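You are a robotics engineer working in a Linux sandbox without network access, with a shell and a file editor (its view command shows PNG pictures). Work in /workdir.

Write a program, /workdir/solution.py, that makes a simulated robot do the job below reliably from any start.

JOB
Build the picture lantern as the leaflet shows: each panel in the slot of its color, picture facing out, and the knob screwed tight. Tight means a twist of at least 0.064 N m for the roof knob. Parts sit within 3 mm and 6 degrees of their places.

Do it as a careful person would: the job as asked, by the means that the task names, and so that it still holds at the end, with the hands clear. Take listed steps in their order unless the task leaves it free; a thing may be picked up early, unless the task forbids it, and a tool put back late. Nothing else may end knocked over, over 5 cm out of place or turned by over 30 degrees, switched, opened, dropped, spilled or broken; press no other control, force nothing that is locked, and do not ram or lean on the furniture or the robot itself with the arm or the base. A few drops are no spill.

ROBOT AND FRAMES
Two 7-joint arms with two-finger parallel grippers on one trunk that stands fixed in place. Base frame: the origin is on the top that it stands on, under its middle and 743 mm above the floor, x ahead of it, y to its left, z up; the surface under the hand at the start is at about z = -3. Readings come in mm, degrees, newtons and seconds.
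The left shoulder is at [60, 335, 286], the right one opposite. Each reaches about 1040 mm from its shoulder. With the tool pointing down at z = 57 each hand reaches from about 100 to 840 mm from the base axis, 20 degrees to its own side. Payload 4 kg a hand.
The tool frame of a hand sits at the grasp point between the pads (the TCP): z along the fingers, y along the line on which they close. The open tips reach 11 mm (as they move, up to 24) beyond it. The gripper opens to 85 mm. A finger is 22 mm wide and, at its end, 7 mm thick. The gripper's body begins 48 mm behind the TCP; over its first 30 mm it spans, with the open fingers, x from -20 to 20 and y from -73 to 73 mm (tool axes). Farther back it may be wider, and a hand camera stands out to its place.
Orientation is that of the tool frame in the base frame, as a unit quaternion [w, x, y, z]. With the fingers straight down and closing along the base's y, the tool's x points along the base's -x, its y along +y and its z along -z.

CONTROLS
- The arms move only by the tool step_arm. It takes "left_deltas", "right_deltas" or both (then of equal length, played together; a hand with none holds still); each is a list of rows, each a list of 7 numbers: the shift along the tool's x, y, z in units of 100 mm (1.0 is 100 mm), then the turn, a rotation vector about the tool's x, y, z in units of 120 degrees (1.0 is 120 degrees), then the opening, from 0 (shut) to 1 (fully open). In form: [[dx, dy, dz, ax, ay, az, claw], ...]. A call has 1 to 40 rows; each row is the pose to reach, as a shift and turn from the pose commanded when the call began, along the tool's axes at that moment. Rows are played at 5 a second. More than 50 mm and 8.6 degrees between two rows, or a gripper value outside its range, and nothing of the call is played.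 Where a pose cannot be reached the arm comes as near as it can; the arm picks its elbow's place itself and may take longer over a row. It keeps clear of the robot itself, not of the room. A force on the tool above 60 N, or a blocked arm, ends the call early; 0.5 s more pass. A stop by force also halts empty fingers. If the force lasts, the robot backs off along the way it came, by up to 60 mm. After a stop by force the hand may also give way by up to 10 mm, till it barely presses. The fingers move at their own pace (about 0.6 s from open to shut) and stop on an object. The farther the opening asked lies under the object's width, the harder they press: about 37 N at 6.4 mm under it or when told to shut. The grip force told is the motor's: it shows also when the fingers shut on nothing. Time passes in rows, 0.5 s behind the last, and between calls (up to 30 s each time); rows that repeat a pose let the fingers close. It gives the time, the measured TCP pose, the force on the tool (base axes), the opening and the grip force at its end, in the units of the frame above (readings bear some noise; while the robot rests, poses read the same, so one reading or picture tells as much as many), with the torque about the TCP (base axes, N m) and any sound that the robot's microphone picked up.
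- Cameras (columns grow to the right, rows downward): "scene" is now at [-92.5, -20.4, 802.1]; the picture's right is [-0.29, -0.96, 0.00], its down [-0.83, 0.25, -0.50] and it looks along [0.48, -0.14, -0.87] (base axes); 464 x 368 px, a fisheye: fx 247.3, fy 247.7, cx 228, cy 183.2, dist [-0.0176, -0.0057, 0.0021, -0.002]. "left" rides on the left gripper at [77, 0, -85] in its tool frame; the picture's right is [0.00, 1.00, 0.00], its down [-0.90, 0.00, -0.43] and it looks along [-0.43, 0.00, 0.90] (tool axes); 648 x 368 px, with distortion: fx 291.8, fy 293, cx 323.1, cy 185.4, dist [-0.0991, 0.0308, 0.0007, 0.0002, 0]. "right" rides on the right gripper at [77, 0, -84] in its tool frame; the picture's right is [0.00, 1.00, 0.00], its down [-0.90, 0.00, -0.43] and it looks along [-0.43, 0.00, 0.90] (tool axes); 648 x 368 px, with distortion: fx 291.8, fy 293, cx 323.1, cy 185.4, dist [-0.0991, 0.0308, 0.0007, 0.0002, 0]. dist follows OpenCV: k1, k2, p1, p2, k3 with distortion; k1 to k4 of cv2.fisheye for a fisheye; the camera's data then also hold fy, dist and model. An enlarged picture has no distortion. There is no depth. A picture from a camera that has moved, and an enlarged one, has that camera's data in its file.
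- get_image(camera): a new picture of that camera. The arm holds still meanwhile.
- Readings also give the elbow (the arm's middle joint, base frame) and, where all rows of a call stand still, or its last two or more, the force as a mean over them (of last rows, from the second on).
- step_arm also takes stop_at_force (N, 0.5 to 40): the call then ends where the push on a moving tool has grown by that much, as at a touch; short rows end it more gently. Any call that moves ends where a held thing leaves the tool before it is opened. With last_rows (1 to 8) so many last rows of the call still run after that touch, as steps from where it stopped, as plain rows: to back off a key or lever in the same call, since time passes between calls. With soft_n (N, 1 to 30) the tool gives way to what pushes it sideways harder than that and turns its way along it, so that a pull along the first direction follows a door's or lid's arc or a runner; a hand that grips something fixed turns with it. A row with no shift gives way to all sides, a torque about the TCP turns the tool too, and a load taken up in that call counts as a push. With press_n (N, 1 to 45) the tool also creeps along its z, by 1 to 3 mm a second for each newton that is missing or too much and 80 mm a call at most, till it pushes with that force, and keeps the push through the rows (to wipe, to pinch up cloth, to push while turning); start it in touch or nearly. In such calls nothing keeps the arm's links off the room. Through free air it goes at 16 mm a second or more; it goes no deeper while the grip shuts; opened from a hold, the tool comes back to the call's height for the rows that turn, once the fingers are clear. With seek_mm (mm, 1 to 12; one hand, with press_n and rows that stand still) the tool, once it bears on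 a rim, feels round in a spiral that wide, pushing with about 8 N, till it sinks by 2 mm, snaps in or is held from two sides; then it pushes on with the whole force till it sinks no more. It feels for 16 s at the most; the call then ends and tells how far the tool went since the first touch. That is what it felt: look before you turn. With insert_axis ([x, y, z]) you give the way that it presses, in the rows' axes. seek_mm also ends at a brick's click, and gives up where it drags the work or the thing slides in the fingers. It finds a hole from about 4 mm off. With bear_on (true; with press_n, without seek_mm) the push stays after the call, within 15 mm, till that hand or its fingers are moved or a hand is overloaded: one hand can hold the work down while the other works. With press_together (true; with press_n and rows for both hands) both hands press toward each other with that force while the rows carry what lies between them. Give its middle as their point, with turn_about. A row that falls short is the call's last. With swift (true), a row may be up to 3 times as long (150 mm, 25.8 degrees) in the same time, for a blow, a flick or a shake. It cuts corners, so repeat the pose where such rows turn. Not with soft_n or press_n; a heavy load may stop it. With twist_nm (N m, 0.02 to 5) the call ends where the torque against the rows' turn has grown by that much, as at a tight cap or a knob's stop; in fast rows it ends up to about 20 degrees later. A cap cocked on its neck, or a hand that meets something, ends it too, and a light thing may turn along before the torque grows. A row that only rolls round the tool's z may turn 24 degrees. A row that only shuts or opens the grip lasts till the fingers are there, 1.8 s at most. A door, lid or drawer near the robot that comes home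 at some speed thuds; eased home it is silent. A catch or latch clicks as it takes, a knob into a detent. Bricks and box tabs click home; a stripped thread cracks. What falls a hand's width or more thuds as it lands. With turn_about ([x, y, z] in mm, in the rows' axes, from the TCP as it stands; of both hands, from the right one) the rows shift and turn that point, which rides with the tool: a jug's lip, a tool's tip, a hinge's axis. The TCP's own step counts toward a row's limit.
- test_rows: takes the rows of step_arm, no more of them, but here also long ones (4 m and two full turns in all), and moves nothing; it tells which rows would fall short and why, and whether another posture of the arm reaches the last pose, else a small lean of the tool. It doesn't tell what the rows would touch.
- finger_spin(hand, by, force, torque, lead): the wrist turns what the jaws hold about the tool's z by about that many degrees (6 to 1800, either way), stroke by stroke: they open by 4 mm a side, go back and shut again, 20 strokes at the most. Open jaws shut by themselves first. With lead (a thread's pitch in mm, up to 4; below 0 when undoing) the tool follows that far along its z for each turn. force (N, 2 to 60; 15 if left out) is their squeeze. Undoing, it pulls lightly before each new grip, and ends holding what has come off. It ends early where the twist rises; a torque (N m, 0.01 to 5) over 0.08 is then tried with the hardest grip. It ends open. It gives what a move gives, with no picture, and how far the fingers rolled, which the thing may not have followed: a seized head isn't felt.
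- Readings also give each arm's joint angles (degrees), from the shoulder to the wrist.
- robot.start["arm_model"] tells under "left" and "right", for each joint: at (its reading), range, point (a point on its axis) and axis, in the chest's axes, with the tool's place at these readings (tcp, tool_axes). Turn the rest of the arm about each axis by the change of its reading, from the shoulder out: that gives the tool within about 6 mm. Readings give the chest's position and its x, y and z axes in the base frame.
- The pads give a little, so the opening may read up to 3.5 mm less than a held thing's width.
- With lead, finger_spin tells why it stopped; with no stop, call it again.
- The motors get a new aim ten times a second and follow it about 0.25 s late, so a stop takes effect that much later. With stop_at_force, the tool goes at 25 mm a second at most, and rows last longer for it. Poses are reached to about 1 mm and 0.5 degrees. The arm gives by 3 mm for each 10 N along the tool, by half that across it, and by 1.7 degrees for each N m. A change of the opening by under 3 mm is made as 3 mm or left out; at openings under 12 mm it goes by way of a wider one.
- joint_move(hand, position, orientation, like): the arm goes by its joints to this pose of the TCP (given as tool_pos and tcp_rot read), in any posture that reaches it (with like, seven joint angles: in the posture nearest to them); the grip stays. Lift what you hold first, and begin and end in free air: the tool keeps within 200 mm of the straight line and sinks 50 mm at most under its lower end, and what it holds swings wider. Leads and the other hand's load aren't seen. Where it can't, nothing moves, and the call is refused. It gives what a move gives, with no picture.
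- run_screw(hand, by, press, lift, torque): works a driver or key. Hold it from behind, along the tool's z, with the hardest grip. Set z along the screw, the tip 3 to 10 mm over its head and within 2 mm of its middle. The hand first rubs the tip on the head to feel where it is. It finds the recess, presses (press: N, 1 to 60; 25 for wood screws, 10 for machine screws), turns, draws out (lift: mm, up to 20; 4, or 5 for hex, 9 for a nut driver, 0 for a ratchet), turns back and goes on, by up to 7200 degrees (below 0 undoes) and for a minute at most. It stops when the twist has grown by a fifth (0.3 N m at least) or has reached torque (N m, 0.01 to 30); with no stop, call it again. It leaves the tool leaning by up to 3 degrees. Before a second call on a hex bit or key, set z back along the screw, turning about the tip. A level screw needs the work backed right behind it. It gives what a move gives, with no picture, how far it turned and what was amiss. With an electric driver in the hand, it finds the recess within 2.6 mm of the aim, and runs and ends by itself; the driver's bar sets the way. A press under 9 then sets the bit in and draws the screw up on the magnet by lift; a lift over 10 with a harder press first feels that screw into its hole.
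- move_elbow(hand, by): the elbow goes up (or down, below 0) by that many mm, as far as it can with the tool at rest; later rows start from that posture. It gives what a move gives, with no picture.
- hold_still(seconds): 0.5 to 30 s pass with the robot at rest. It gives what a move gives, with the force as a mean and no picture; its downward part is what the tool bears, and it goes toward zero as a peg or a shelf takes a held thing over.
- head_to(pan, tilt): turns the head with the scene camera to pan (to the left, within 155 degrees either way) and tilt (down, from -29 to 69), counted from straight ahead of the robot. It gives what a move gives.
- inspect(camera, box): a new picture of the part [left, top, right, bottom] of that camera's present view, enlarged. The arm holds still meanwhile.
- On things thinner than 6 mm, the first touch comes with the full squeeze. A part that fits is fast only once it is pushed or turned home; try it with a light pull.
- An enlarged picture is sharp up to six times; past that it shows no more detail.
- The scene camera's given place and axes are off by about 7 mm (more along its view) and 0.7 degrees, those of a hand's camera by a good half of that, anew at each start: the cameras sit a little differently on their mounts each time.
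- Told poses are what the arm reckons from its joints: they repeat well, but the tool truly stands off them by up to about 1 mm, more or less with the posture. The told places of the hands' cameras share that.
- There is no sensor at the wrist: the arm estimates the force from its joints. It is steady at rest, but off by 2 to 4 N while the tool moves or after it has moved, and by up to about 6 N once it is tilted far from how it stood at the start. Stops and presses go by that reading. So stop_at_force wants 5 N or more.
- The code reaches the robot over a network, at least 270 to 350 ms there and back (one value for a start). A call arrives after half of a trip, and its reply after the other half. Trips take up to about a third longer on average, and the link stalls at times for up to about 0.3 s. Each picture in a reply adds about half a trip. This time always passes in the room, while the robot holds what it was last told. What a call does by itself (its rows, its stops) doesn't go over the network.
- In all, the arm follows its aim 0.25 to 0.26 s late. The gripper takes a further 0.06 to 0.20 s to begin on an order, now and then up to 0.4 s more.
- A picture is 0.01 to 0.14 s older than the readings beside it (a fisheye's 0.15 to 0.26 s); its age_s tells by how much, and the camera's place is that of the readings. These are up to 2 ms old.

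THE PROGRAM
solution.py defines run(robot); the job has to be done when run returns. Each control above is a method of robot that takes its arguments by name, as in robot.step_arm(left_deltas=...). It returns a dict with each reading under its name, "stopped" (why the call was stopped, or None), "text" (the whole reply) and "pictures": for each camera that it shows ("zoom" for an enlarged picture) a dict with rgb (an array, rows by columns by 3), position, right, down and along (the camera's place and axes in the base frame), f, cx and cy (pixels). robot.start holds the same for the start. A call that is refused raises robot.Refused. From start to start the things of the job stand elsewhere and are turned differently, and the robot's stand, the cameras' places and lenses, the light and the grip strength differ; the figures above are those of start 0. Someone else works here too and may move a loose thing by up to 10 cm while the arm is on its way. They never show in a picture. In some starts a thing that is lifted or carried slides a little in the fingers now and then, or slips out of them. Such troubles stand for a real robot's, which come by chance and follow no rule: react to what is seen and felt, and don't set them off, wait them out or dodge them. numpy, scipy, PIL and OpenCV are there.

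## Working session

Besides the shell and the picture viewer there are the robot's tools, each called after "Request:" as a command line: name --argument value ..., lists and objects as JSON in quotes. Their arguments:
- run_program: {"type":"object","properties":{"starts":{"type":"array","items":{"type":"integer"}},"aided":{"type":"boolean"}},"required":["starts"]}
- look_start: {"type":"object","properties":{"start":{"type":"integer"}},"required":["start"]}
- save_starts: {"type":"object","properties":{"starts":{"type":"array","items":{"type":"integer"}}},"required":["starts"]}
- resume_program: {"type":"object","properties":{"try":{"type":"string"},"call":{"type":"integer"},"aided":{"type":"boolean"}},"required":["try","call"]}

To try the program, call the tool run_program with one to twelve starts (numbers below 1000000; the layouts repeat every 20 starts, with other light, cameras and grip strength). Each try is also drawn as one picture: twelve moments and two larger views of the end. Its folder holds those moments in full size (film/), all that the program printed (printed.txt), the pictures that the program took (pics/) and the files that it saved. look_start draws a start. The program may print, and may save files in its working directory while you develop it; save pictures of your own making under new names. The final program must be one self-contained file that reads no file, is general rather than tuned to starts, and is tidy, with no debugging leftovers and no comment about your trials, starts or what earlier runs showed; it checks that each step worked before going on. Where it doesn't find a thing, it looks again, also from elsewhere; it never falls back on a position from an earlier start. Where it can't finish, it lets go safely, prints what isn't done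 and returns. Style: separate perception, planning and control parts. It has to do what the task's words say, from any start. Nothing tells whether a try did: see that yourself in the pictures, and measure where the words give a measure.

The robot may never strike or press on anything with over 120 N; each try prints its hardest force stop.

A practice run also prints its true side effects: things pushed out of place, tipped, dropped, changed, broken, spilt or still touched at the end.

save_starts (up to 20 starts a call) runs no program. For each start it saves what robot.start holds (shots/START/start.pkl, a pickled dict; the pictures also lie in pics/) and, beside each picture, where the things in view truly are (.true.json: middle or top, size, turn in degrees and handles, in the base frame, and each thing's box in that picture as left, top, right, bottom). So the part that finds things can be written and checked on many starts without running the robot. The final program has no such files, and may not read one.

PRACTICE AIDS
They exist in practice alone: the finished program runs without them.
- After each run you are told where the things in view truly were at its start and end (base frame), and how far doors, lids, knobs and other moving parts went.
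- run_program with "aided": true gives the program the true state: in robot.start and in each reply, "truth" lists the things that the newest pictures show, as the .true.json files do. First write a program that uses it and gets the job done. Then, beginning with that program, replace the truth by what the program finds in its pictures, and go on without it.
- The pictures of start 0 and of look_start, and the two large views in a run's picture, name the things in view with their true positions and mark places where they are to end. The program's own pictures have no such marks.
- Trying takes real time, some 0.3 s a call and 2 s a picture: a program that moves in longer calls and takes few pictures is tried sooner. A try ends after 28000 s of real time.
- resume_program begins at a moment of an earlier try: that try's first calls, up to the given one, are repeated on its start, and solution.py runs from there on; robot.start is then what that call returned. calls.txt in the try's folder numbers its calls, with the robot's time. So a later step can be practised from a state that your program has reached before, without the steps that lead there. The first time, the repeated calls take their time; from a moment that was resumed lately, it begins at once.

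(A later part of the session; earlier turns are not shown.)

```bash
cd /workdir; cat src/80_job*
```

```text
# ======================================================================================
# The job
# ======================================================================================

class Lookout:
    """Finds and measures things, moving the cameras as needed."""

    def __init__(self, robot, arms, bench):
        self.arms, self.bench = arms, bench
        robot.head_to(pan=0, tilt=66)
        self.head = Camera(robot, "scene", robot.get_image(camera="scene")["pictures"]["scene"])

    @property
    def level(self):
        """The height of the board's top."""
        return 0.0 if self.bench.base.pose is None else self.bench.base.pose[2, 3]

    def other(self, arm):
        return next(other for other in self.arms.values() if other is not arm)

    def surroundings(self, arm, *without):
        known = self.bench.base.pose is not None
        return [self.other(arm).body] + (self.bench.obstacles(*without) + self.bench.verge if known else self.bench.standing())

    def send(self, arm, tool):
        arm.travel(tool, self.surroundings(arm), self.level + 180)

    def park(self, *arms):
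        for arm in arms or sorted(self.arms.values(), key=lambda arm: gap(arm.tool, arm.model.parked)[0]):
            if max(gap(arm.tool, arm.model.parked)) > 10:
                try:
                    self.send(arm, arm.model.parked)
                except Trouble:
                    arm.untangle()
                    arm.move([arm.model.parked])

    def aim(self, arm, subject, points, wish, partner=None):
        """Brings a hand's camera to bear on points of the subject; returns whether it got there."""
        screens = self.bench.standing(subject) + [self.other(arm).body]
        tool = plan_viewpoint(arm.model, arm.camera.mount, points, screens, self.surroundings(arm), wish, partner)
        if tool is None:
            return False
        arm.opening = 85.0
        try:
            self.send(arm, tool)
        except Trouble:
            self.park(arm)
            return False
        return True

    def overviews(self, part):
        """Views of the table with the points to search round: from the head, and then from the hands."""
        grid = np.array(list(itertools.product((50, 220, 390), (85, 255, 425), [self.level + 15])))
        yield [(self.head.look(np.array([230, 230 * side, self.level]), 270), grid * [1, side, 1]) for side in (1, -1)], self.head
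        for x, y in itertools.product((250, 80, 400, -60), (-170, 170, -440, 440)):
            arm, centre = self.arms["left" if y > 0 else "right"], np.array([x, y, self.level + 15])
            self.park(self.other(arm))
            if self.aim(arm, part, centre + ring(80, 0, 8), (heading(centre - arm.model.shoulder), 65, 420)):
                yield [(arm.camera.look(centre, 190), centre + ring(115, 0, 4))], arm.camera

    def candidates(self, part, most_tilt=180):
        """Sightings of a part, each with its view: where it was last seen, then anywhere on the table."""
        def closer_look(camera, point):
            view = camera.look(point, part.shape.radius + 30)
            if view is not None:
                sighting = recognise(part, view, point, others, most_tilt)
                if sighting.merit > 0.42:
                    yield sighting, view

        others = self.bench.standing(part)
        if part.pose is not None:
            yield from (pair for pair in closer_look(self.head, part.middle) if pair[0].merit > 0.55)
        for views, camera in self.overviews(part):
            matches = [match for view, points in views for point in points for match in search(part, view, point, 95, most_tilt)]
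            spots = []
            for _, pose in sorted(matches, key=lambda match: -match[0] * self.likelihood(part, match[1])):
                middle = apply(pose, part.shape.middle)
                if all(norm(middle - spot) > part.shape.radius + 10 for spot in spots):
                    spots.append(middle)
            found = [pair for spot in spots[:4] for pair in closer_look(camera, spot)]
            yield from sorted(found, key=lambda pair: -pair[0].merit * self.likelihood(part, pair[0].pose))

    def likelihood(self, part, pose):
        """Lower for a pose in which the part would share its room with something else."""
        if part is self.bench.base:
            return 1.0
        middle = apply(pose, [part.shape.middle])
        bodies = self.bench.standing(part) + self.bench.verge
        return 0.7 if any(shape.distance(apply(inv(place), middle))[0] < 0 for shape, place in bodies) else 1.0

    def find_base(self):
        """Finds the base and the board, and learns from them how the cameras really sit."""
        bench, base = self.bench, self.bench.base
        sighting, _ = next(self.candidates(base, most_tilt=15), (None, None))
        if sighting is None:
            raise Trouble("the base was not found")
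        base.pose = levelled(sighting.pose)
        self.park()
        view = self.head.look(base.middle, 300)
        fits = [(fit_edges(FIXTURES, base.pose @ side, [view], [(STAND, np.eye(4))], 8, (5, 5, 10, 1, 1, 1)), side) for side in SIDES]
        board, bench.board_turn = max(fits, key=lambda pair: pair[0].support)
        for arm in self.arms.values():
            pairs = []
            for aside, elevation in ((-90, 88), (-80, 42), (0, 65), (80, 42), (90, 88)):
                azimuth = heading(base.middle - arm.model.shoulder) + aside * arm.model.mirror
                if self.aim(arm, base, apply(base.pose, ring(45, BASE_TOP, 8)), (azimuth, elevation, 280)):
                    hand_view = arm.camera.look(base.middle, 80)
                    sighting = recognise(base, hand_view, base.middle, [], most_tilt=15)
                    if sighting.edges > 0.7:
                        pairs.append((hand_view.told, sighting.pose))
            if len(pairs) < 3:
                raise Trouble(f"the {arm.side} camera did not see the base well")
            arm.camera.correction, base.pose = calibrate(pairs)
            self.park(arm)
        self.head.correction = inv(view.told) @ bench.board @ inv(board.pose) @ view.told

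    def take_stock(self, parts):
        """Notes from the head where the base and the loose parts are now."""
        bench, base = self.bench, self.bench.base
        self.park()
        view = self.head.look(base.middle, 100)
        sighting = best_fit(base, [base.pose], [view], bench.standing(base), doubt=(8, 8, 0.01, 0.01, 0.01, 4))
        if sighting.edges > 0.6:
            base.pose = levelled(sighting.pose)
        for part in parts:
            if part.shape is PANEL and (part.pose is None or tilt(part.pose) < 10):
                self.look_in_racks(part)
            if part.pose is None:
                sighting, _ = next(self.candidates(part), (None, None))
                part.pose = sighting and sighting.pose
                self.park()

    def look_in_racks(self, panel):
        views = [self.head.look(apply(self.bench.board, [120, y, 40]), 100) for y in (-160, 160)]
        starts = [rack.pose @ shift(z=5) @ turn(y=lean) @ shift(z=-5) for rack in self.bench.racks() for lean in (-6, 0, 4)]
        sighting = best_fit(panel, starts, views, self.bench.standing(panel), doubt=(2, 2, 1, 1, 6, 1))
        panel.pose = sighting.pose if sighting.merit > 0.55 and sighting.paint > 0.6 else None

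    def examine(self, part):
        """Measures a loose part from two sides; returns the arm that looked."""
        for rough, first_view in self.candidates(part):
            part.pose = rough.pose
            middle, others = part.middle, self.bench.standing(part)
            arm = min(self.arms.values(), key=lambda arm: arm.model.awkwardness(middle))
            self.park(self.other(arm))
            views, starts = [], [rough.pose]
            for aside in (50, -50):
                azimuth = heading(middle - arm.model.shoulder) + aside * arm.model.mirror
                if self.aim(arm, part, middle + ring(10, 0, 6), (azimuth, 48, 320), views[0].eye if views else None):
                    views.append(arm.camera.look(middle, part.shape.radius + 25))
                    starts.append(recognise(part, views[-1], middle, others).pose)
            views += [first_view] * (len(views) < 2)
            if part.shape is PANEL:
                starts += [start @ shift(z=80) @ turn(x=180) for start in starts]
            sighting = best_fit(part, starts, views, others, slack=0.2, retries=20)
            if sighting.merit > 0.42:
                flipped = part.shape is PANEL and picture_side(sighting.pose, views + [first_view], others) < 0
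                part.pose = sighting.pose @ turn(z=180 * flipped)
                return arm
            self.park()
        part.pose = None
        raise Trouble(f"the {part.name} was not found")

    def confirm(self, arm, part):
        """A last look from the hand that is about to take the part."""
        view = arm.camera.look(part.middle, part.shape.radius + 10)
        if view is not None:
            others = self.bench.standing(part) + [arm.body]
            sighting = best_fit(part, [part.pose], [view], others, doubt=(1, 1, 1, 0.5, 0.5, 0.5), retries=4)
            if sighting.edges < 0.45:
                raise Trouble(f"the {part.name} has moved")
            part.pose = sighting.pose

    def measure(self, part, holder):
        """Fits a part and its holder in the same views, so that the errors of the cameras' places cancel."""
        corners = np.vstack([apply(thing.pose, thing.shape.corners) for thing in (part, holder)])
        centre = (corners.min(axis=0) + corners.max(axis=0)) / 2
        cameras = [self.head] + [arm.camera for arm in self.arms.values() if norm(arm.camera.pose[:3, 3] - centre) < 480]
        views = [view for camera in cameras if (view := camera.look(centre, 0.9 * norm(corners - centre, axis=1).max()))]
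        hands = [arm.body for arm in self.arms.values()]
        others = self.bench.standing(holder) + hands
        sighting = best_fit(holder, [holder.pose], views, others, doubt=(6, 6, 1, 0.05, 0.05, 3), slack=0.4, retries=4)
        if sighting.edges < 0.5:
            raise Trouble(f"the {holder.name} is not where it was")
        holder.pose = levelled(sighting.pose)
        for view in views:
            fit = fit_edges(holder.shape, holder.pose, [view], others, 2, (1, 1, 1, 0.1, 0.1, 0.2))
            if fit.support > 0.55:
                view.pose = holder.pose @ inv(fit.pose) @ view.pose
        others = self.bench.standing(part) + hands
        sunken = [shift(z=-slide) @ part.pose for slide in np.arange(0, min(0.7 * part.shape.radius, 34), 4)]
        sighting = best_fit(part, sunken, views, others, doubt=np.repeat([5, part.shape.radius / 13], 3))
        if sighting.edges < 0.45:
            raise Trouble(f"the {part.name} is not where it should be")
        part.pose = sighting.pose


class Builder:
    def __init__(self, robot):
        self.robot, self.bench = robot, Bench()
        self.arms = {side: Arm(robot, side) for side in HANDS}
        self.lookout = Lookout(robot, self.arms, self.bench)
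        self.pending = list(self.bench.parts)
        self.grip, self.failed_grips = None, []

    def build(self):
        self.lookout.park()
        self.lookout.find_base()
        while self.pending:
            self.install(self.pending[0])
            self.pending.pop(0)

    def install(self, part):
        for attempt in range(16):
            try:
                if attempt and part is self.bench.knob:
                    self.install(self.bench.roof)
                self.lookout.take_stock(self.pending)
                if self.transfer(part):
                    return
            except Trouble as trouble:
                print(f"Trying again: {trouble}.")
                self.let_go(part)
        raise Trouble(f"the {part.name} could not be fitted")

    def transfer(self, part):
        """Takes a part to its seat or to a place on the way there; returns whether it is seated."""
        bench, lookout = self.bench, self.lookout
        looker = lookout.examine(part)
        if part.seat.misfit(part)[0] < 5 and part is not bench.knob and self.is_seated(part):
            return True
        plan = plan_transfer(part, bench, {side: arm.model for side, arm in self.arms.items()}, looker.side, self.failed_grips)
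        arm, place = self.arms[plan.side], plan.place
        lookout.park(lookout.other(arm))
        self.pick(arm, part, plan.grip)
        if plan.final and part is bench.knob:
            self.deliver(arm, part, Place(place.holder, place.offset @ shift(z=THREAD_LENGTH), 1))
            self.tighten(arm)
        else:
            self.deliver(arm, part, place)
        self.release(arm)
        if plan.final and not self.is_seated(part):
            raise Trouble(f"the {part.name} does not sit right")
        return plan.final

    def is_seated(self, part):
        """Whether the part is seen to sit in its holder, and that holder in its own."""
        holder = part.seat.holder
        self.lookout.measure(part, holder)
        return part.seat.holds(part) and (holder.seat is None or self.is_seated(holder))

    def pick(self, arm, part, grip):
        self.failed_grips.append(part.pose @ grip.tool)
        arm.opening = grip.opening
        self.lookout.send(arm, part.pose @ grip.tool @ shift(z=-STANDOFF))
        self.lookout.confirm(arm, part)
        if arm.feel_to(part.pose @ grip.tool) > 4:
            raise Trouble(f"the {arm.side} hand met something on its way to the {part.name}")
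        arm.set_opening(grip.width - 10)
        if not arm.loaded or abs(arm.width - grip.width) > 3.5:
            arm.set_opening(grip.opening)
            raise Trouble(f"the {arm.side} hand did not get hold of the {part.name}")
        self.failed_grips.pop()
        self.grip, part.pose = grip, arm.tool @ inv(grip.tool)

    def deliver(self, arm, part, place):
        beside, _, turned = place.misfit(part)
        if beside > 3 or turned > 10:
            self.carry(arm, part, place)
        if place.depth:
            self.insert(arm, part, place)
        else:
            self.guide(arm, part, [shift(z=-3) @ place.pose], pace=4, stop_at_force=6)

    def guide(self, arm, part, poses, **options):
        """Leads the held part through the poses."""
        hold = inv(part.pose) @ arm.tool
        arm.follow([pose @ hold for pose in poses], **options)
        self.keep_track(arm, part, hold)

    def keep_track(self, arm, part, hold):
        part.pose = arm.tool @ inv(hold)
        if not arm.loaded:
            raise Trouble(f"the {part.name} slipped out of the fingers")

    def carry(self, arm, part, place):
        way_out = part.pose[:3, 2] if tilt(part.pose) < 10 else UP
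        self.guide(arm, part, [shift(*26 * way_out) @ part.pose], pace=9)
        hold = inv(part.pose) @ arm.tool
        outside = shift(10) if part.shape is PANEL and place.holder is self.bench.base and place.depth else np.eye(4)
        over = shift(z=place.depth + 22) @ place.pose @ outside
        try:
            arm.travel(over @ hold, self.lookout.surroundings(arm, part), self.lookout.level, [(part.shape, inv(hold))])
        finally:
            self.keep_track(arm, part, hold)

    def insert(self, arm, part, place):
        """Lines the held part up with its place under the eyes of all cameras, and eases it in."""
        watcher = self.lookout.other(arm)
        points = apply(place.pose, ring(12, place.depth + 10, 6))
        self.lookout.aim(watcher, part, points, (80 * watcher.model.mirror, 38, 380), arm.camera.pose[:3, 3])
        for count in range(20):
            self.lookout.measure(part, place.holder)
            if place.holds(part):
                return
            beside, above, turned = place.misfit(part)
            start, *way = way_in(place.facing(part))
            if above < place.depth + 1:
                self.guide(arm, part, [shift(z=place.depth + 3 - above) @ part.pose], pace=4)
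            elif beside > 0.8 + count / 30 or turned > max(1.5, 70 / part.shape.radius) or above > place.depth + 6:
                self.guide(arm, part, [shift(z=5) @ start, start], pace=5, stop_at_force=8)
            else:
                self.guide(arm, part, way, pace=2, stop_at_force=6)
        raise Trouble(f"the {part.name} did not go in")

    def tighten(self, arm):
        """Screws the knob down until it has taken the full twist twice, and then turns the roof square again."""
        knob, roof = self.bench.knob, self.bench.roof
        roll, twists = heading(-arm.tool[:3, 0]), 0
        for stroke in range(30):
            twists = twists + 1 if arm.screw() else 0
            self.lookout.measure(knob, roof)
            over = shift(*apply(knob.pose, (finger_reach(25) + 3.5) * UP))
            arm.move([over @ turn(z=roll + back) @ DOWN for back in (-45, 60)])
            if twists == 2 or knob.seat.misfit(knob)[1] > max(THREAD_LENGTH + 1 - stroke * THREAD_PITCH / 4, 2):
                break
        if twists < 2 or not knob.seat.holds(knob):
            raise Trouble("the knob does not run down its thread")
        arm.set_opening(15)
        for _ in range(3):
            self.lookout.measure(roof, self.bench.base)
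            if max(roof.seat.misfit(roof)) < 1.2:
                break
            self.guide(arm, roof, [roof.seat.facing(roof).pose] * 2, stop_at_force=8)

    def release(self, arm):
        arm.set_opening(arm.width + 11)
        arm.follow([arm.tool @ shift(z=-STANDOFF)], pace=12)

    def let_go(self, part):
        """After a mishap: puts down what a hand still holds, and draws the hands back."""
        for arm in self.arms.values():
            if arm.loaded and not (part is self.bench.knob and max(part.seat.misfit(part)) < THREAD_LENGTH + 2):
                self.set_aside(arm, part)
            if arm.loaded:
                self.release(arm)
            elif arm.tool[2, 3] < self.lookout.level + 175:
                arm.follow([arm.tool @ shift(z=-STANDOFF)], pace=12)

    def set_aside(self, arm, part):
        try:
            self.lookout.park(self.lookout.other(arm))
            for places in stages_of(part, self.bench):
                for _, place in plan_place(part, self.bench, arm.model, self.grip, places):
                    return self.deliver(arm, part, place)
        except Trouble as trouble:
            print(f"Lowering the {part.name} where it is: {trouble}.")
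        if arm.loaded:
            arm.follow([placed(arm.tool, np.r_[arm.tool[:2, 3], self.lookout.level])], pace=5, stop_at_force=6)


def run(robot):
    builder = Builder(robot)
    try:
        builder.build()
    except Trouble as trouble:
        print(f"Stopped: {trouble}. Not done: {', '.join(part.name for part in builder.pending)}.")
    try:
        builder.lookout.park()
    except Trouble as trouble:
        print(f"The hands could not be parked: {trouble}.")
```

```bash
cd /workdir; cat src/10_geometry.py src/20_models.py src/25_parts.py
```

```text
"""Builds the picture lantern: tea light, four panels, roof and knob, in the leaflet's order.

Lengths are in mm and angles in degrees. A pose is a 4 x 4 matrix in the robot's base frame.
The file has six parts: geometry, models, perception, planning, control and the job itself.
"""
import itertools
from dataclasses import dataclass
from functools import lru_cache

import cv2
import numpy as np
from scipy.optimize import least_squares
from scipy.spatial import ConvexHull
from scipy.spatial.transform import Rotation

# ======================================================================================
# Geometry
# ======================================================================================

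UP = np.array([0.0, 0.0, 1.0])
norm = np.linalg.norm
inv = np.linalg.inv


def shift(x=0.0, y=0.0, z=0.0):
    pose = np.eye(4)
    pose[:3, 3] = x, y, z
    return pose


def turn(x=0.0, y=0.0, z=0.0):
    """The turn by a rotation vector."""
    pose = np.eye(4)
    pose[:3, :3] = cv2.Rodrigues(np.radians([x, y, z]))[0]
    return pose


def turn_vector(pose):
    return Rotation.from_matrix(pose[:3, :3]).as_rotvec(degrees=True)


def apply(pose, points):
    return np.asarray(points, float) @ pose[:3, :3].T + pose[:3, 3]


def placed(pose, position):
    """The same orientation at another position."""
    return shift(*(position - pose[:3, 3])) @ pose


def nudge(step):
    """The pose of a small step: three shifts, then three turns."""
    return shift(*step[:3]) @ turn(*step[3:])


def step_between(a, b):
    """The step from pose a to pose b in the axes of a."""
    relative = inv(a) @ b
    return np.r_[relative[:3, 3], turn_vector(relative)]


def gap(a, b):
    """Distance and angle between two poses."""
    step = step_between(a, b)
    return norm(step[:3]), norm(step[3:])


def unit(vector):
    return vector / (norm(vector, axis=-1, keepdims=True) + 1e-12)


def angle(a, b):
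    return np.degrees(np.arctan2(norm(np.cross(a, b)), np.dot(a, b)))


def swing(a, b):
    """The shortest turn that takes direction a to direction b."""
    return turn(*unit(np.cross(a, b)) * angle(a, b))


def heading(vector):
    return np.degrees(np.arctan2(vector[1], vector[0]))


def tilt(pose):
    return angle(pose[:3, 2], UP)


def levelled(pose):
    return shift(*pose[:3, 3]) @ turn(z=heading(pose[:3, 0]))


def wrap(degrees):
    return (degrees + 180) % 360 - 180


class Solid:
    """A convex body: its face planes, and its edges with the normals of the faces beside them."""

    def __init__(self, corners):
        self.corners = np.asarray(corners, float)
        hull = ConvexHull(self.corners)
        self.planes = np.unique(hull.equations.round(5) + 0.0, axis=0)
        self.edges = []
        for face, neighbours in enumerate(hull.neighbors):
            for opposite, other in enumerate(neighbours):
                normals = hull.equations[[face, other], :3]
                if face < other and normals[0] @ normals[1] < 0.99999:
                    ends = self.corners[np.delete(hull.simplices[face], opposite)]
                    self.edges.append((*ends, *normals))

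    def distance(self, points):
        """Signed distance of points; it errs on the low side beside edges."""
        return (points @ self.planes[:, :3].T + self.planes[:, 3]).max(axis=1)

    def hides(self, points, eye, margin):
        """Whether the body, grown by the margin, cuts the lines from the points to an eye outside it."""
        start = points @ self.planes[:, :3].T + self.planes[:, 3] - margin
        end = self.planes[:, :3] @ eye + self.planes[:, 3] - margin
        crossing = start / (start - end + 1e-12)
        enters = np.where(start > 0, crossing, 0).max(axis=1)
        leaves = np.where(end > 0, crossing, 1).min(axis=1)
        return (enters < leaves) & ~((start > 0) & (end > 0)).any(axis=1) & (end > 0).any()


def box(xs, ys, zs, pose=np.eye(4)):
    return Solid(apply(pose, list(itertools.product(xs, ys, zs))))


def ring(radius, z, sides):
    angles = 2 * np.pi * (np.arange(sides) + 0.5) / sides
    return np.c_[radius * np.cos(angles), radius * np.sin(angles), np.full(sides, z)]


def rings(sides, *profile):
    return np.vstack([ring(radius, z, sides) for radius, z in profile])


def lathe(profile, sides):
    """A body of regular polygons, from (corner radius, height) pairs."""
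    return Solid(rings(sides, *profile))


def square(profile):
    """A body of squares, from (half width, height) pairs."""
    return lathe([(half * np.sqrt(2), z) for half, z in profile], 4)


def rounded_plate(half_x, half_y, radius, zs):
    corner = np.vstack([ring(radius / np.cos(np.pi / 32), z, 32) @ turn(z=180 / 32)[:3, :3] for z in zs])
    middles = itertools.product((radius - half_x, half_x - radius), (radius - half_y, half_y - radius), [0])
    return Solid(np.vstack([corner + middle for middle in middles]).round(6))


def outline(corners, normal):
    """Edges drawn round a patch or an opening in a face."""
    return [(a, b, normal, normal) for a, b in zip(corners, np.roll(corners, -1, axis=0))]


def rectangle(xs, ys, pose):
    corners = [(xs[i], ys[j], 0) for i, j in ((0, 0), (1, 0), (1, 1), (0, 1))]
    return outline(apply(pose, corners), pose[:3, 2])


class Shape:
    """Convex bodies and drawn outlines, with points spread along all their edges."""

    def __init__(self, solids, outlines=(), spacing=1.5):
        self.solids = solids
        corners = np.vstack([solid.corners for solid in solids])
        self.corners = corners[ConvexHull(corners).vertices]
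        self.middle = (corners.min(axis=0) + corners.max(axis=0)) / 2
        self.radius = norm(corners - self.middle, axis=1).max()
        a, b, first, second = np.array([e for s in solids for e in s.edges] + list(outlines)).swapaxes(0, 1)
        counts = np.maximum(1, np.round(norm(b - a, axis=1) / spacing)).astype(int)
        edge = np.repeat(np.arange(len(a)), counts)
        along = np.concatenate([(np.arange(n) + 0.5) / n for n in counts])
        self.points = a[edge] + (b - a)[edge] * along[:, None]
        self.tangents = unit(b - a)[edge]
        self.normals = np.stack([first[edge], second[edge]])
        self.probes = np.vstack([corners, self.points[:: max(1, round(4 / spacing))]])
        bend = (first * second).sum(axis=1)[edge]
        self.crisp = (bend < np.cos(np.radians(35))) | (bend > 0.999995)

    def distance(self, points):
        return np.min([solid.distance(points) for solid in self.solids], axis=0)

    def hides(self, points, eye, margin):
        return np.any([solid.hides(points, eye, margin) for solid in self.solids], axis=0)

    def visible(self, eye):
        """Indices of the points on the creases, outlines and silhouettes that the eye sees."""
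        facing = (self.normals * (eye - self.points)).sum(axis=2) > 0
        shown = np.flatnonzero((facing[0] != facing[1]) | (facing[0] & self.crisp))
        return shown[~self.hides(self.points[shown], eye, -0.05)]


def clearance(shape, pose, bodies, enough=30.0):
    """The least distance from a shape to the (shape, pose) bodies, as far as it is under enough."""
    least = enough
    for other, place in bodies:
        relative = inv(place) @ pose
        if other.distance(apply(relative, [shape.middle]))[0] < shape.radius + least:
            least = min(least, other.distance(apply(relative, shape.probes)).min(),
                        shape.distance(apply(inv(relative), other.probes)).min())
    return least


# ======================================================================================
# Models: the kit and the robot
# ======================================================================================
# Every part has its origin in the middle of its foot and z up. A panel's picture faces its +x.
# The board carries the base; in their common frame x points from the base to the racks.

BASE_TOP = 18.0
SIDES = [turn(z=90 * k) for k in range(4)]
SLOTS = {"orange": SIDES[0], "blue": SIDES[1], "yellow": SIDES[3], "green": SIDES[2]}  # in the leaflet's order
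BASE = Shape(
    [rounded_plate(47, 47, 6.4, (0, BASE_TOP))] + [box((40.6, 47.4), (-18, 18), (11, 18.3), side) for side in SIDES],
    outline(ring(18.6, BASE_TOP, 64), UP)
    + [edge for side in SIDES for edge in rectangle((33.85, 38.2), (-33.2, 33.2), side @ shift(z=BASE_TOP))])
JIG = Shape([box((47.5, 52.5), (-28, 28), (0, 6), side) for side in SIDES], spacing=4)
RACK = Shape([rounded_plate(6.6, 37.6, 3, (0, 10))], rectangle((-2.6, 2.6), (-33.6, 33.6), shift(z=10)))
RACKS = [shift(120, y) for y in (-210, -105, 105, 210)]
BOARD = Shape([box((-70, 170), (-270, 270), (-8, 0))], spacing=8)
FIXTURES = Shape(BOARD.solids + BASE.solids + [Solid(apply(rack, RACK.corners)) for rack in RACKS], spacing=4)
PANEL = Shape([box((-2, 2), (-33, 33), (0, 80))],
              [edge for side in SIDES[::2] for edge in rectangle((-75, -16.5), (-28, 28), side @ shift(2) @ turn(y=90))])
LIGHT = Shape([lathe([(18, 0), (18, 18.3)], 48), lathe([(2.6, 18.3), (4.4, 24.5), (2.9, 31.3), (0.6, 37)], 16)])
ROOF = Shape([square([(29.5, 0), (33.5, 6), (33.5, 9)]), square([(46, 9), (46, 12), (12.7, 29.4)]),
              square([(12.7, 29), (12.7, 44.8)]), lathe([(3.9, 44.8), (3.9, 52), (2.9, 53)], 16)])
KNOB = Shape([lathe([(13, 0), (13, 11.5), (11.3, 17.4), (5.7, 22.7), (0.3, 23.7)], 12)],
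             outline(ring(4.3, 0, 16), -UP), spacing=0.8)
THREAD_LENGTH, THREAD_PITCH = 7.6, 1.25
KNOB_TORQUE = 0.13  # N m; about twice what the job asks for

TABLE = Shape([box((-700, 700), (-900, 900), (-60, -8))], spacing=200)
# Room that is left to whatever stands behind and beside the board.
VERGE = Shape([Solid([(x, y, z) for y in (-450, 450) for x, z in ((176, -8), (335, 272), (700, 272), (700, -8))]),
               box((50, 400), (305, 700), (-8, 115)), box((40, 400), (-700, -300), (-8, 55))], spacing=60)

STAND = Shape([lathe([(54, -10), (54, 70)], 12), box((-115, 82), (-24, 24), (65, 118)),
               Solid(np.vstack([ring(24, 110, 8), ring(24, 700, 8) - [110, 0, 0]]))]
              + [Solid(np.vstack([ring(66, z, 12) + [60, y, 0] for z in (-10, 760)])) for y in (-332, 332)], spacing=12)
DOWN = turn(y=180)
HANDS = {"left": 1, "right": -1}


def finger_reach(opening):
    """How far the finger tips stand out beyond the TCP."""
    return float(np.interp(opening, [12, 25, 35, 47, 64, 75, 85], [24.6, 24.3, 23.5, 22.0, 18.3, 15.2, 11.5]))


@lru_cache(maxsize=None)
def gripper(opening):
    """The hand in its tool frame, at an opening in whole mm."""
    half, tip = opening / 2, finger_reach(opening)
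    solids = [box((-20, 20), (-40, 40), (-85, -48)), box((-52, 92), (-22, 22), (-130, -76)),
              box((0, 76), (-46, 46), (-153, -127)), lathe([(42, -78), (42, -200), (52, -350)], 8)]
    for side in SIDES[::2]:
        links = [(x, y, z) for x in (-20, 20) for y, z in ((half + 1, tip - 40), (half + 24, tip - 40),
                                                             (half + 31, tip - 50), (5, -80), (66, -80), (66, -62))]
        solids += [box((-11, 11), (half, half + 7.5), (tip - 40, tip), side),
                   box((-8, 8), (half + 7, half + 15), (tip - 42, tip - 7), side), Solid(apply(side, links))]
    return Shape(solids, spacing=4)


@dataclass(eq=False)
class Part:
    name: str
    shape: Shape
    paint: dict  # for each colour, the most telling first, points inside the part that show it
    folds: int  # how often it looks the same in one turn about z; 0 if it is round
    seat: "Place" = None
    pose: np.ndarray = None  # where it was last seen

    @property
    def body(self):
        return self.shape, self.pose

    @property
    def middle(self):
        return apply(self.pose, self.shape.middle)


@dataclass
class Place:
    """Where a part is to stand: a pose in the frame of its holder, and how deep it goes into that."""
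    holder: Part
    offset: np.ndarray
    depth: float = 0.0

    @property
    def pose(self):
        return self.holder.pose @ self.offset

    def turned(self, degrees):
        return Place(self.holder, self.offset @ turn(z=degrees), self.depth)

    def facing(self, part):
        """This place in the one of its right turns that is nearest to the part's."""
        degrees = heading((inv(self.pose) @ part.pose)[:3, 0])
        step = {0: 0.01, 4: 90}.get(part.folds, 360)
        return self.turned(step * round(degrees / step))

    def misfit(self, part):
        """How far the part's foot is beside and above this place, and by how much the part is turned from it."""
        step = step_between(self.facing(part).pose, part.pose)
        return norm(step[:2]), step[2], norm(step[3:])

    def holds(self, part):
        beside, above, turned = self.misfit(part)
        return beside < 2.4 and -4 < above < 1.8 and turned < 5


class Bench:
    """The kit, and what is known of where its parts are."""

    def __init__(self):
        mark = np.linspace((43.8, -14, 17.5), (43.8, 14, 17.5), 6)
        marks = {colour: apply(side, mark) for colour, side in SLOTS.items()}
        corners = [(0, -30.5, 13), (0, 30.5, 13), (0, 30.5, 77.5), (0, -30.5, 77.5), (0, -30.5, 13)]
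        frame = np.vstack([np.linspace(a, b, 6, endpoint=False) for a, b in itertools.pairwise(corners)])
        pane = apply(shift(z=46) @ turn(y=90), ring(22, 0, 12))
        self.base = base = Part("base", BASE, marks | {"brown": ring(27, 17, 12)}, 1)
        self.light = Part("tea light", LIGHT, {"amber": rings(4, (1.5, 24), (1.5, 28)), "white": rings(10, (14, 5), (14, 15))},
                          0, Place(base, shift(z=13), 5))
        self.panels = [Part(f"{colour} panel", PANEL, {colour: frame, "beige": pane}, 2,
                            Place(base, side @ shift(36, 0, 4), 14)) for colour, side in SLOTS.items()]
        self.roof = Part("roof", ROOF, {"brown": rings(8, (44, 10), (32, 15), (12, 36))}, 4, Place(base, shift(z=75), 9))
        self.knob = Part("knob", KNOB, {"amber": rings(7, (10, 3), (10, 12), (5, 19))}, 0, Place(self.roof, shift(z=45.4), THREAD_LENGTH))
        self.parts = [self.light, *self.panels, self.roof, self.knob]
        self.board_turn = np.eye(4)

    @property
    def board(self):
        return self.base.pose @ self.board_turn

    def racks(self):
        return [Part("rack", RACK, {}, 2, pose=self.board @ rack) for rack in RACKS]

    def standing(self, *without):
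        """The bodies that can hide something."""
        things = [self.base, *self.parts, *self.racks()] if self.base.pose is not None else []
        return [(STAND, np.eye(4))] + [thing.body for thing in things if thing.pose is not None and not any(
            thing is other or (thing.name == other.name and gap(thing.pose, other.pose)[0] < 30) for other in without)]

    def obstacles(self, *without):
        return self.standing(*without) + [(shape, self.board) for shape in (TABLE, BOARD, JIG)]

    @property
    def verge(self):
        return [(VERGE, self.board)]
```

```bash
cd /workdir; cat src/30_fit.py src/40_search.py src/50_camera.py
```

```text
# ======================================================================================
# Perception: fitting the models to pictures
# ======================================================================================

OPPONENT = np.array([[0.33, 0.34, 0.33], [0.9, -0.9, 0.0], [0.45, 0.45, -0.9]], np.float32)
EDGE_CONTRAST = 2.5


class View:
    """An enlarged, undistorted picture and the pose of its camera."""

    def __init__(self, picture, correction=np.eye(4)):
        self.rgb = np.asarray(picture["rgb"], np.float32)
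        self.focal = picture["f"]
        self.centre = np.array([picture["cx"], picture["cy"]], float)
        self.told = camera_pose(picture)
        self.pose = self.told @ correction
        self.tones = cv2.GaussianBlur(self.rgb, (0, 0), 0.7) @ OPPONENT.T

    @property
    def eye(self):
        return self.pose[:3, 3]

    def project(self, points):
        local = (points - self.eye) @ self.pose[:3, :3]
        return self.centre + self.focal * local[..., :2] / np.maximum(local[..., 2:], 1.0)

    def ray(self, pixel):
        return unit(self.pose[:3, :3] @ np.r_[(pixel - self.centre) / self.focal, 1])

    def scale(self, point):
        """Pixels per mm at a point."""
        return self.focal / max((point - self.eye) @ self.pose[:3, 2], 1.0)

    def contains(self, pixels, border=3):
        return ((pixels > border) & (pixels < np.array(self.rgb.shape[1::-1]) - 1 - border)).all(axis=-1)


def camera_pose(picture):
    pose = shift(*picture["position"])
    pose[:3, :3] = Rotation.from_matrix(np.c_[picture["right"], picture["down"], picture["along"]]).as_matrix()
    return pose


def sample(image, pixels):
    flat = pixels.reshape(len(pixels), -1, 2).astype(np.float32)
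    values = cv2.remap(image, flat, None, cv2.INTER_LINEAR, borderMode=cv2.BORDER_REPLICATE)
    return values.reshape(pixels.shape[:-1] + image.shape[2:])


def unhidden(points, eye, others, margin=1.0):
    """Whether the eye sees each point past the other (shape, pose) bodies."""
    seen = np.ones(len(points), bool)
    for shape, pose in others:
        towards, middle = unit(points - eye), apply(pose, shape.middle) - eye
        near = seen & (norm(np.cross(towards, middle), axis=1) < shape.radius + 2 * margin)
        if near.any():
            back = inv(pose)
            local = apply(back, points[near] - 2.5 * margin * towards[near])
            seen[near] = ~shape.hides(local, apply(back, eye), margin)
    return seen


def seen_edges(shape, pose, view, others, most=400):
    """The shape's edge points in view: model points, their pixels and their normals in the picture."""
    index = shape.visible(apply(inv(pose), view.eye))
    index = index[view.contains(view.project(apply(pose, shape.points[index])))]
    index = index[:: len(index) // most + 1]
    index = index[unhidden(apply(pose, shape.points[index]), view.eye, others)]
    points = shape.points[index]
    pixels = view.project(apply(pose, points))
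    along = unit(view.project(apply(pose, points + 0.1 * shape.tangents[index])) - pixels)
    return points, pixels, along[:, ::-1] * [1, -1]


class EdgeMatches:
    """For each edge point of a model, the strongest picture edges that cross its normal."""

    def __init__(self, view, points, pixels, normals, reach):
        self.view, self.points, self.pixels, self.normals = view, points, pixels, normals
        across = np.arange(-int(reach) - 3, int(reach) + 4)
        line = pixels[:, None] + across[None, :, None] * normals[:, None]
        tangents = (normals[:, ::-1] * [-1, 1])[:, None]
        profile = np.mean([sample(view.tones, line + k * tangents) for k in (-3, -1.5, 0, 1.5, 3)], axis=0)
        slope = norm(profile[:, 2:] - profile[:, :-2], axis=2) / 2
        before, peak, after = slope[:, :-2], slope[:, 1:-1], slope[:, 2:]
        offsets = across[2:-2] + (after - before) / np.maximum(4 * peak - 2 * before - 2 * after, 1e-6)
        peak = np.where((peak > before) & (peak >= after), peak, 0)
        best = np.argsort(-peak, axis=1)[:, :4]
        self.offsets = np.take_along_axis(offsets, best, axis=1).clip(-99, 99)
        contrast = np.take_along_axis(peak, best, axis=1)
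        self.clarity = contrast**2 / (contrast**2 + EDGE_CONTRAST**2)
        self.weights = self.clarity * (0.4 + np.sqrt(np.minimum(contrast, 25) / 25))

    def travel(self, pose):
        """How far the points lie along their normals at this pose."""
        return ((self.view.project(apply(pose, self.points)) - self.pixels) * self.normals).sum(axis=1)

    def equations(self, pose, blur):
        """Normal equations for the step that draws the points to the picture edges near them."""
        now = self.travel(pose)
        misses = self.offsets - now[:, None]
        pull = self.weights * np.exp(-0.5 * (misses / blur) ** 2)
        pull /= pull.sum(axis=1, keepdims=True) + 0.25
        slopes = np.stack([(self.travel(pose @ nudge(step)) - now) / 0.01 for step in 0.01 * np.eye(6)], axis=1)
        trust = 0.1 / blur**2
        return trust * slopes.T @ (slopes * pull.sum(axis=1)[:, None]), trust * slopes.T @ (pull * misses).sum(axis=1)

    def support(self, pose, blur):
        misses = self.offsets - self.travel(pose)[:, None]
        return (self.clarity * np.exp(-0.5 * (misses / blur) ** 4)).max(axis=1)


@dataclass
class Fit:
    pose: np.ndarray
    support: float  # the share of the model's edges that the pictures show


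def fit_edges(shape, start, views, others=(), reach=3.0, doubt=(5, 5, 5, 10, 10, 10), slack=0.0):
    """Draws the model from the start pose onto the pictures' edges that lie within reach.

    doubt: how far the start may be off along and about its axes; slack: how far the views may disagree.
    """
    pose, stiffness = start, np.diag(1 / np.square(doubt))
    scales = [view.scale(apply(start, shape.middle)) for view in views]
    for spread in (*np.geomspace(reach / 2, 0.2, 4), 0.0):
        stage = []
        for view, scale in zip(views, scales):
            edges = seen_edges(shape, pose, view, others)
            blur = max(0.7, max(spread, slack) * scale)
            if len(edges[0]) >= 8:
                stage.append((EdgeMatches(view, *edges, 2.5 * blur + 1), blur, max(1.3, (0.22 + slack) * scale)))
        if not stage:
            return Fit(start, 0.0)
        for _ in range(4):
            systems = [matches.equations(pose, blur) for matches, blur, _ in stage]
            matrix = stiffness + sum(system[0] for system in systems)
            vector = stiffness @ step_between(pose, start) + sum(system[1] for system in systems)
            pose = pose @ nudge(np.linalg.solve(matrix, vector))
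    return Fit(pose, float(np.concatenate([matches.support(pose, width) for matches, _, width in stage]).mean()))


# ======================================================================================
# Perception: searching pictures for the parts
# ======================================================================================
# For each colour: hue, saturation and value, each as (none below, full from, full to, none above).

PALETTE = {
    "orange": ((-10, 4, 24, 34), (0.4, 0.58, 1, 2), (15, 45, 255, 256)),
    "amber": ((22, 32, 50, 60), (0.4, 0.62, 1, 2), (15, 45, 255, 256)),
    "yellow": ((32, 42, 64, 78), (0.35, 0.55, 1, 2), (15, 45, 255, 256)),
    "green": ((75, 100, 155, 175), (0.2, 0.4, 1, 2), (10, 30, 255, 256)),
    "blue": ((185, 203, 230, 255), (0.25, 0.45, 1, 2), (10, 30, 255, 256)),
    "brown": ((-25, 0, 34, 50), (0.08, 0.22, 0.72, 0.9), (8, 25, 135, 185)),
    "beige": ((-61, -60, 300, 301), (-1, 0, 0.42, 0.58), (10, 30, 255, 256)),
    "white": ((-61, -60, 300, 301), (-1, 0, 0.2, 0.36), (50, 110, 255, 256)),
}
TEMPLATE_RADIUS = 32  # pixels
EDGE_BINS = 8


def likeness(rgb, colour):
    """How well each pixel of a picture fits a colour, from 0 to 1."""
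    hue, saturation, value = cv2.split(cv2.cvtColor(rgb, cv2.COLOR_RGB2HSV))
    levels = ((hue + 60) % 360 - 60, saturation, value)
    return np.prod([np.interp(level, steps, [0, 1, 1, 0]) for level, steps in zip(levels, PALETTE[colour])], axis=0)


def paint_match(part, pose, views, others=()):
    """How well the views show the part's colours where the pose has them, from 0 to 1."""
    shown = []
    for colour, points in part.paint.items():
        points, found = apply(pose, points), []
        for view in views:
            pixels = view.project(points)
            seen = view.contains(pixels) & unhidden(points, view.eye, others)
            found.extend(likeness(sample(view.rgb, pixels[None]), colour)[0, seen])
        shown += [found] if found else []
    return float(np.sqrt(np.mean(shown[0]) * np.concatenate(shown).mean())) if shown else 0.0


@lru_cache(maxsize=None)
def templates(part, distance):
    """The part's looks from all sides: its turns in a camera, and (channel, row, column) of its features in each."""
    shape, turns, features = part.shape, [], []
    paint = np.vstack(list(part.paint.values()))
    channels = np.repeat(EDGE_BINS + np.arange(len(part.paint)), [len(points) for points in part.paint.values()])
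    step = 12 if part.folds else 18
    for polar in range(0, 181, step):
        count = int(30 * np.sin(np.radians(polar)) / part.folds) + 1 if part.folds else 1
        for spin in np.arange(count) * 360 / max(part.folds, 1) / count:
            side = turn(y=180 - polar) @ turn(z=spin)
            pose = shift(z=distance) @ side @ shift(*-shape.middle)
            index = shape.visible(inv(pose)[:3, 3])
            index = index[np.linspace(0, len(index) - 1, 64).astype(int)]
            local = apply(pose, np.vstack([shape.points[index] + shape.tangents[index], shape.points[index], paint]))
            flat = (local[:, 0] + 1j * local[:, 1]) / local[:, 2] * distance * TEMPLATE_RADIUS / shape.radius
            for roll in range(0, 360, 10 if part.folds else step):
                ahead, spots = np.split(flat * np.exp(1j * np.radians(roll)), [64])
                bins = np.round(np.angle(ahead - spots[:64]) / np.pi * EDGE_BINS) % EDGE_BINS
                turns.append(turn(z=roll) @ side)
                features.append(np.c_[np.r_[bins, channels], spots.imag, spots.real])
    return np.array(turns), np.round(features).astype(int)


def feature_maps(rgb, colours):
    """For each edge direction and each colour, how well the picture shows it at or near each pixel."""
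    tones = rgb @ OPPONENT.T
    slope = (cv2.Sobel(tones, -1, 1, 0) + 1j * cv2.Sobel(tones, -1, 0, 1)) / 8
    edges = []
    for direction in np.exp(-1j * np.pi * np.arange(EDGE_BINS) / EDGE_BINS):
        turned = slope * direction
        contrast = np.maximum(norm(turned.imag, axis=2) - 1.5 * norm(turned.real, axis=2), 0)
        edges.append(cv2.GaussianBlur(cv2.dilate(contrast / (contrast + 5), np.ones((3, 3))), (0, 0), 0.8))
    clutter = cv2.GaussianBlur(np.mean(edges, axis=0), (0, 0), 5)
    maps = [np.maximum(edge - 0.5 * clutter, 0) for edge in edges] + [likeness(rgb, colour) for colour in colours]
    return (255 * np.array(maps)).astype(np.uint8)


def search(part, view, point, span, most_tilt=180):
    """(score, pose) of the best matches whose middle lies about level with the point and within span of it."""
    distance, scale = norm(point - view.eye), TEMPLATE_RADIUS / part.shape.radius
    reach, border = 2 * int(span * scale / 2), TEMPLATE_RADIUS + 8
    camera = placed(swing(view.pose[:3, 2], point - view.eye) @ view.pose, view.eye)
    rows, columns = np.mgrid[-reach - border:reach + border + 1, -reach - border:reach + border + 1] / scale
    plane = apply(camera, np.dstack([columns, rows, np.full(rows.shape, distance)]))
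    pixels = view.project(plane)
    smooth = cv2.GaussianBlur(view.rgb, (0, 0), max(0.5, 0.5 * view.scale(point) / scale))
    maps = feature_maps(sample(smooth, pixels), part.paint) * view.contains(pixels, 0)

    turns, features = templates(part, round(2 ** (round(2 * np.log2(distance)) / 2)))
    allowed = (camera @ turns)[:, 2, 2] >= np.cos(np.radians(most_tilt))
    turns, features = turns[allowed], features[allowed] + [0, border, border]
    windows = np.lib.stride_tricks.sliding_window_view(maps, (2 * reach + 1,) * 2, axis=(1, 2))[..., ::2, ::2]
    sums = np.zeros((2, len(turns), reach + 1, reach + 1), np.uint16)
    for channel, row, column in features.transpose(1, 2, 0):
        sums[int(channel[0] >= EDGE_BINS)] += windows[channel, row, column]
    scores = sums[0] // 80 * (50 + sums[1] // (features.shape[1] - 64))

    matches = []
    for k in np.argsort(-scores.max(axis=(1, 2)))[:60]:
        row, column = np.unravel_index(scores[k].argmax(), scores[k].shape)
        ray = plane[border + 2 * row, border + 2 * column] - view.eye
        middle = view.eye + ray * (point[2] - view.eye[2]) / min(ray[2], -1)
        matches.append((scores[k, row, column] / 52000, placed(camera @ turns[k], middle) @ shift(*-part.shape.middle)))
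    return matches


@dataclass
class Sighting:
    pose: np.ndarray
    edges: float
    paint: float

    @property
    def merit(self):
        return self.edges * np.interp(self.paint, [0, 0.6, 1], [0.2, 0.8, 1])


def best_fit(part, starts, views, others, doubt=(5, 5, 5, 10, 10, 10), slack=0.0, retries=12):
    """The best of the fits from the start poses and from poses strewn round the best one."""
    def attempt(start, reach):
        fit = fit_edges(part.shape, start, views, others, reach, doubt, slack)
        return Sighting(fit.pose, fit.support, paint_match(part, fit.pose, views, others))

    best = max((attempt(start, 2 + part.shape.radius / 20) for start in starts), key=lambda s: s.merit)
    middle = shift(*part.shape.middle)
    spread = np.minimum(np.repeat([1.6, 110 / part.shape.radius], 3), np.array(doubt) / 2)
    for step in np.random.default_rng(0).normal(size=(retries, 6)) * spread:
        if best.edges > 0.93:
            break
        best = max(best, attempt(best.pose @ middle @ nudge(step) @ inv(middle), 2.0), key=lambda s: s.merit)
    return best


def recognise(part, view, point, others, most_tilt=180):
    """The part's best pose near a point, from one view."""
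    starts = [pose for _, pose in search(part, view, point, 14 + part.shape.radius / 3, most_tilt)[:12]]
    if part.pose is not None and norm(part.middle - point) < 5:
        starts.append(part.pose)
    return best_fit(part, starts, [view], others, doubt=(10, 10, 10, 15, 15, 15), retries=6)


def picture_side(pose, views, others):
    """Above 0 if the views show a panel's picture on its +x side, or its blank back on the other."""
    ys, zs = np.meshgrid(np.linspace(-22, 22, 45), np.linspace(24, 68, 45))
    points = apply(pose, np.dstack([0 * ys, ys, zs]))
    vote = 0.0
    for view in views:
        facing = unit(view.eye - points[22, 22]) @ pose[:3, 0]
        pixels = view.project(points)
        seen = view.contains(pixels) & unhidden(points.reshape(-1, 3), view.eye, others).reshape(ys.shape)
        if abs(facing) > 0.25 and seen.mean() > 0.7:
            grey = cv2.GaussianBlur(sample(view.tones, pixels)[..., 0], (0, 0), 0.7)
            drawn = grey < 0.83 * cv2.morphologyEx(grey, cv2.MORPH_CLOSE, np.ones((21, 21)))
            vote += facing * np.clip(drawn[seen].mean() - 0.08, -0.08, 0.12)
    return vote


class Camera:
    """Takes enlarged pictures of places; carrier() gives the pose of what the camera rides on."""

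    def __init__(self, robot, name, picture, carrier=lambda: np.eye(4)):
        self.robot, self.name, self.lens, self.carrier = robot, name, picture, carrier
        self.mount = inv(carrier()) @ camera_pose(picture)
        self.correction = np.eye(4)

    @property
    def pose(self):
        return self.carrier() @ self.mount @ self.correction

    def raw_pixels(self, local):
        lens, zero = self.lens, np.zeros(3)
        matrix = np.array([[lens["f"], 0, lens["cx"]], [0, lens.get("fy", lens["f"]), lens["cy"]], [0, 0, 1.0]])
        project = cv2.fisheye.projectPoints if lens.get("model") == "fisheye" else cv2.projectPoints
        return project(local[None], zero, zero, matrix, np.array(lens.get("dist", [0] * 4), float))[0].reshape(-1, 2)

    def look(self, point, radius):
        """A view of what lies within the radius of a point, or None if the point is out of sight."""
        local = apply(inv(self.pose), point)
        size = np.array(self.lens["rgb"].shape[1::-1])
        if local[2] < 0.6 * norm(local[:2]):
            return None
        centre, *rim = self.raw_pixels(np.vstack([local, local + ring(radius, 0, 16)]))
        if (centre < 8).any() or (centre > size - 8).any():
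            return None
        half = np.maximum(np.abs(rim - centre).max(axis=0), size / 12)
        box = np.r_[np.maximum(centre - half, 0), np.minimum(centre + half, size)].round().astype(int)
        return View(self.robot.inspect(camera=self.name, box=box.tolist())["pictures"]["zoom"], self.correction)


def calibrate(sightings):
    """The error of a camera's mount and the pose of the level base, from (told camera pose, fitted base) pairs."""
    def unpack(x):
        return nudge(x[:6]), shift(*x[6:9]) @ turn(z=x[9])

    def misses(x):
        correction, base = unpack(x)
        steps = [step_between(base, told @ correction @ inv(told) @ seen) for told, seen in sightings]
        return np.r_[(np.array(steps) / [0.3, 0.3, 0.5, 0.4, 0.4, 0.1]).ravel(), x[:6] / [5, 5, 5, 1, 1, 1]]

    first = sightings[0][1]
    return unpack(least_squares(misses, np.r_[np.zeros(6), first[:3, 3], heading(first[:3, 0])], loss="soft_l1").x)
```

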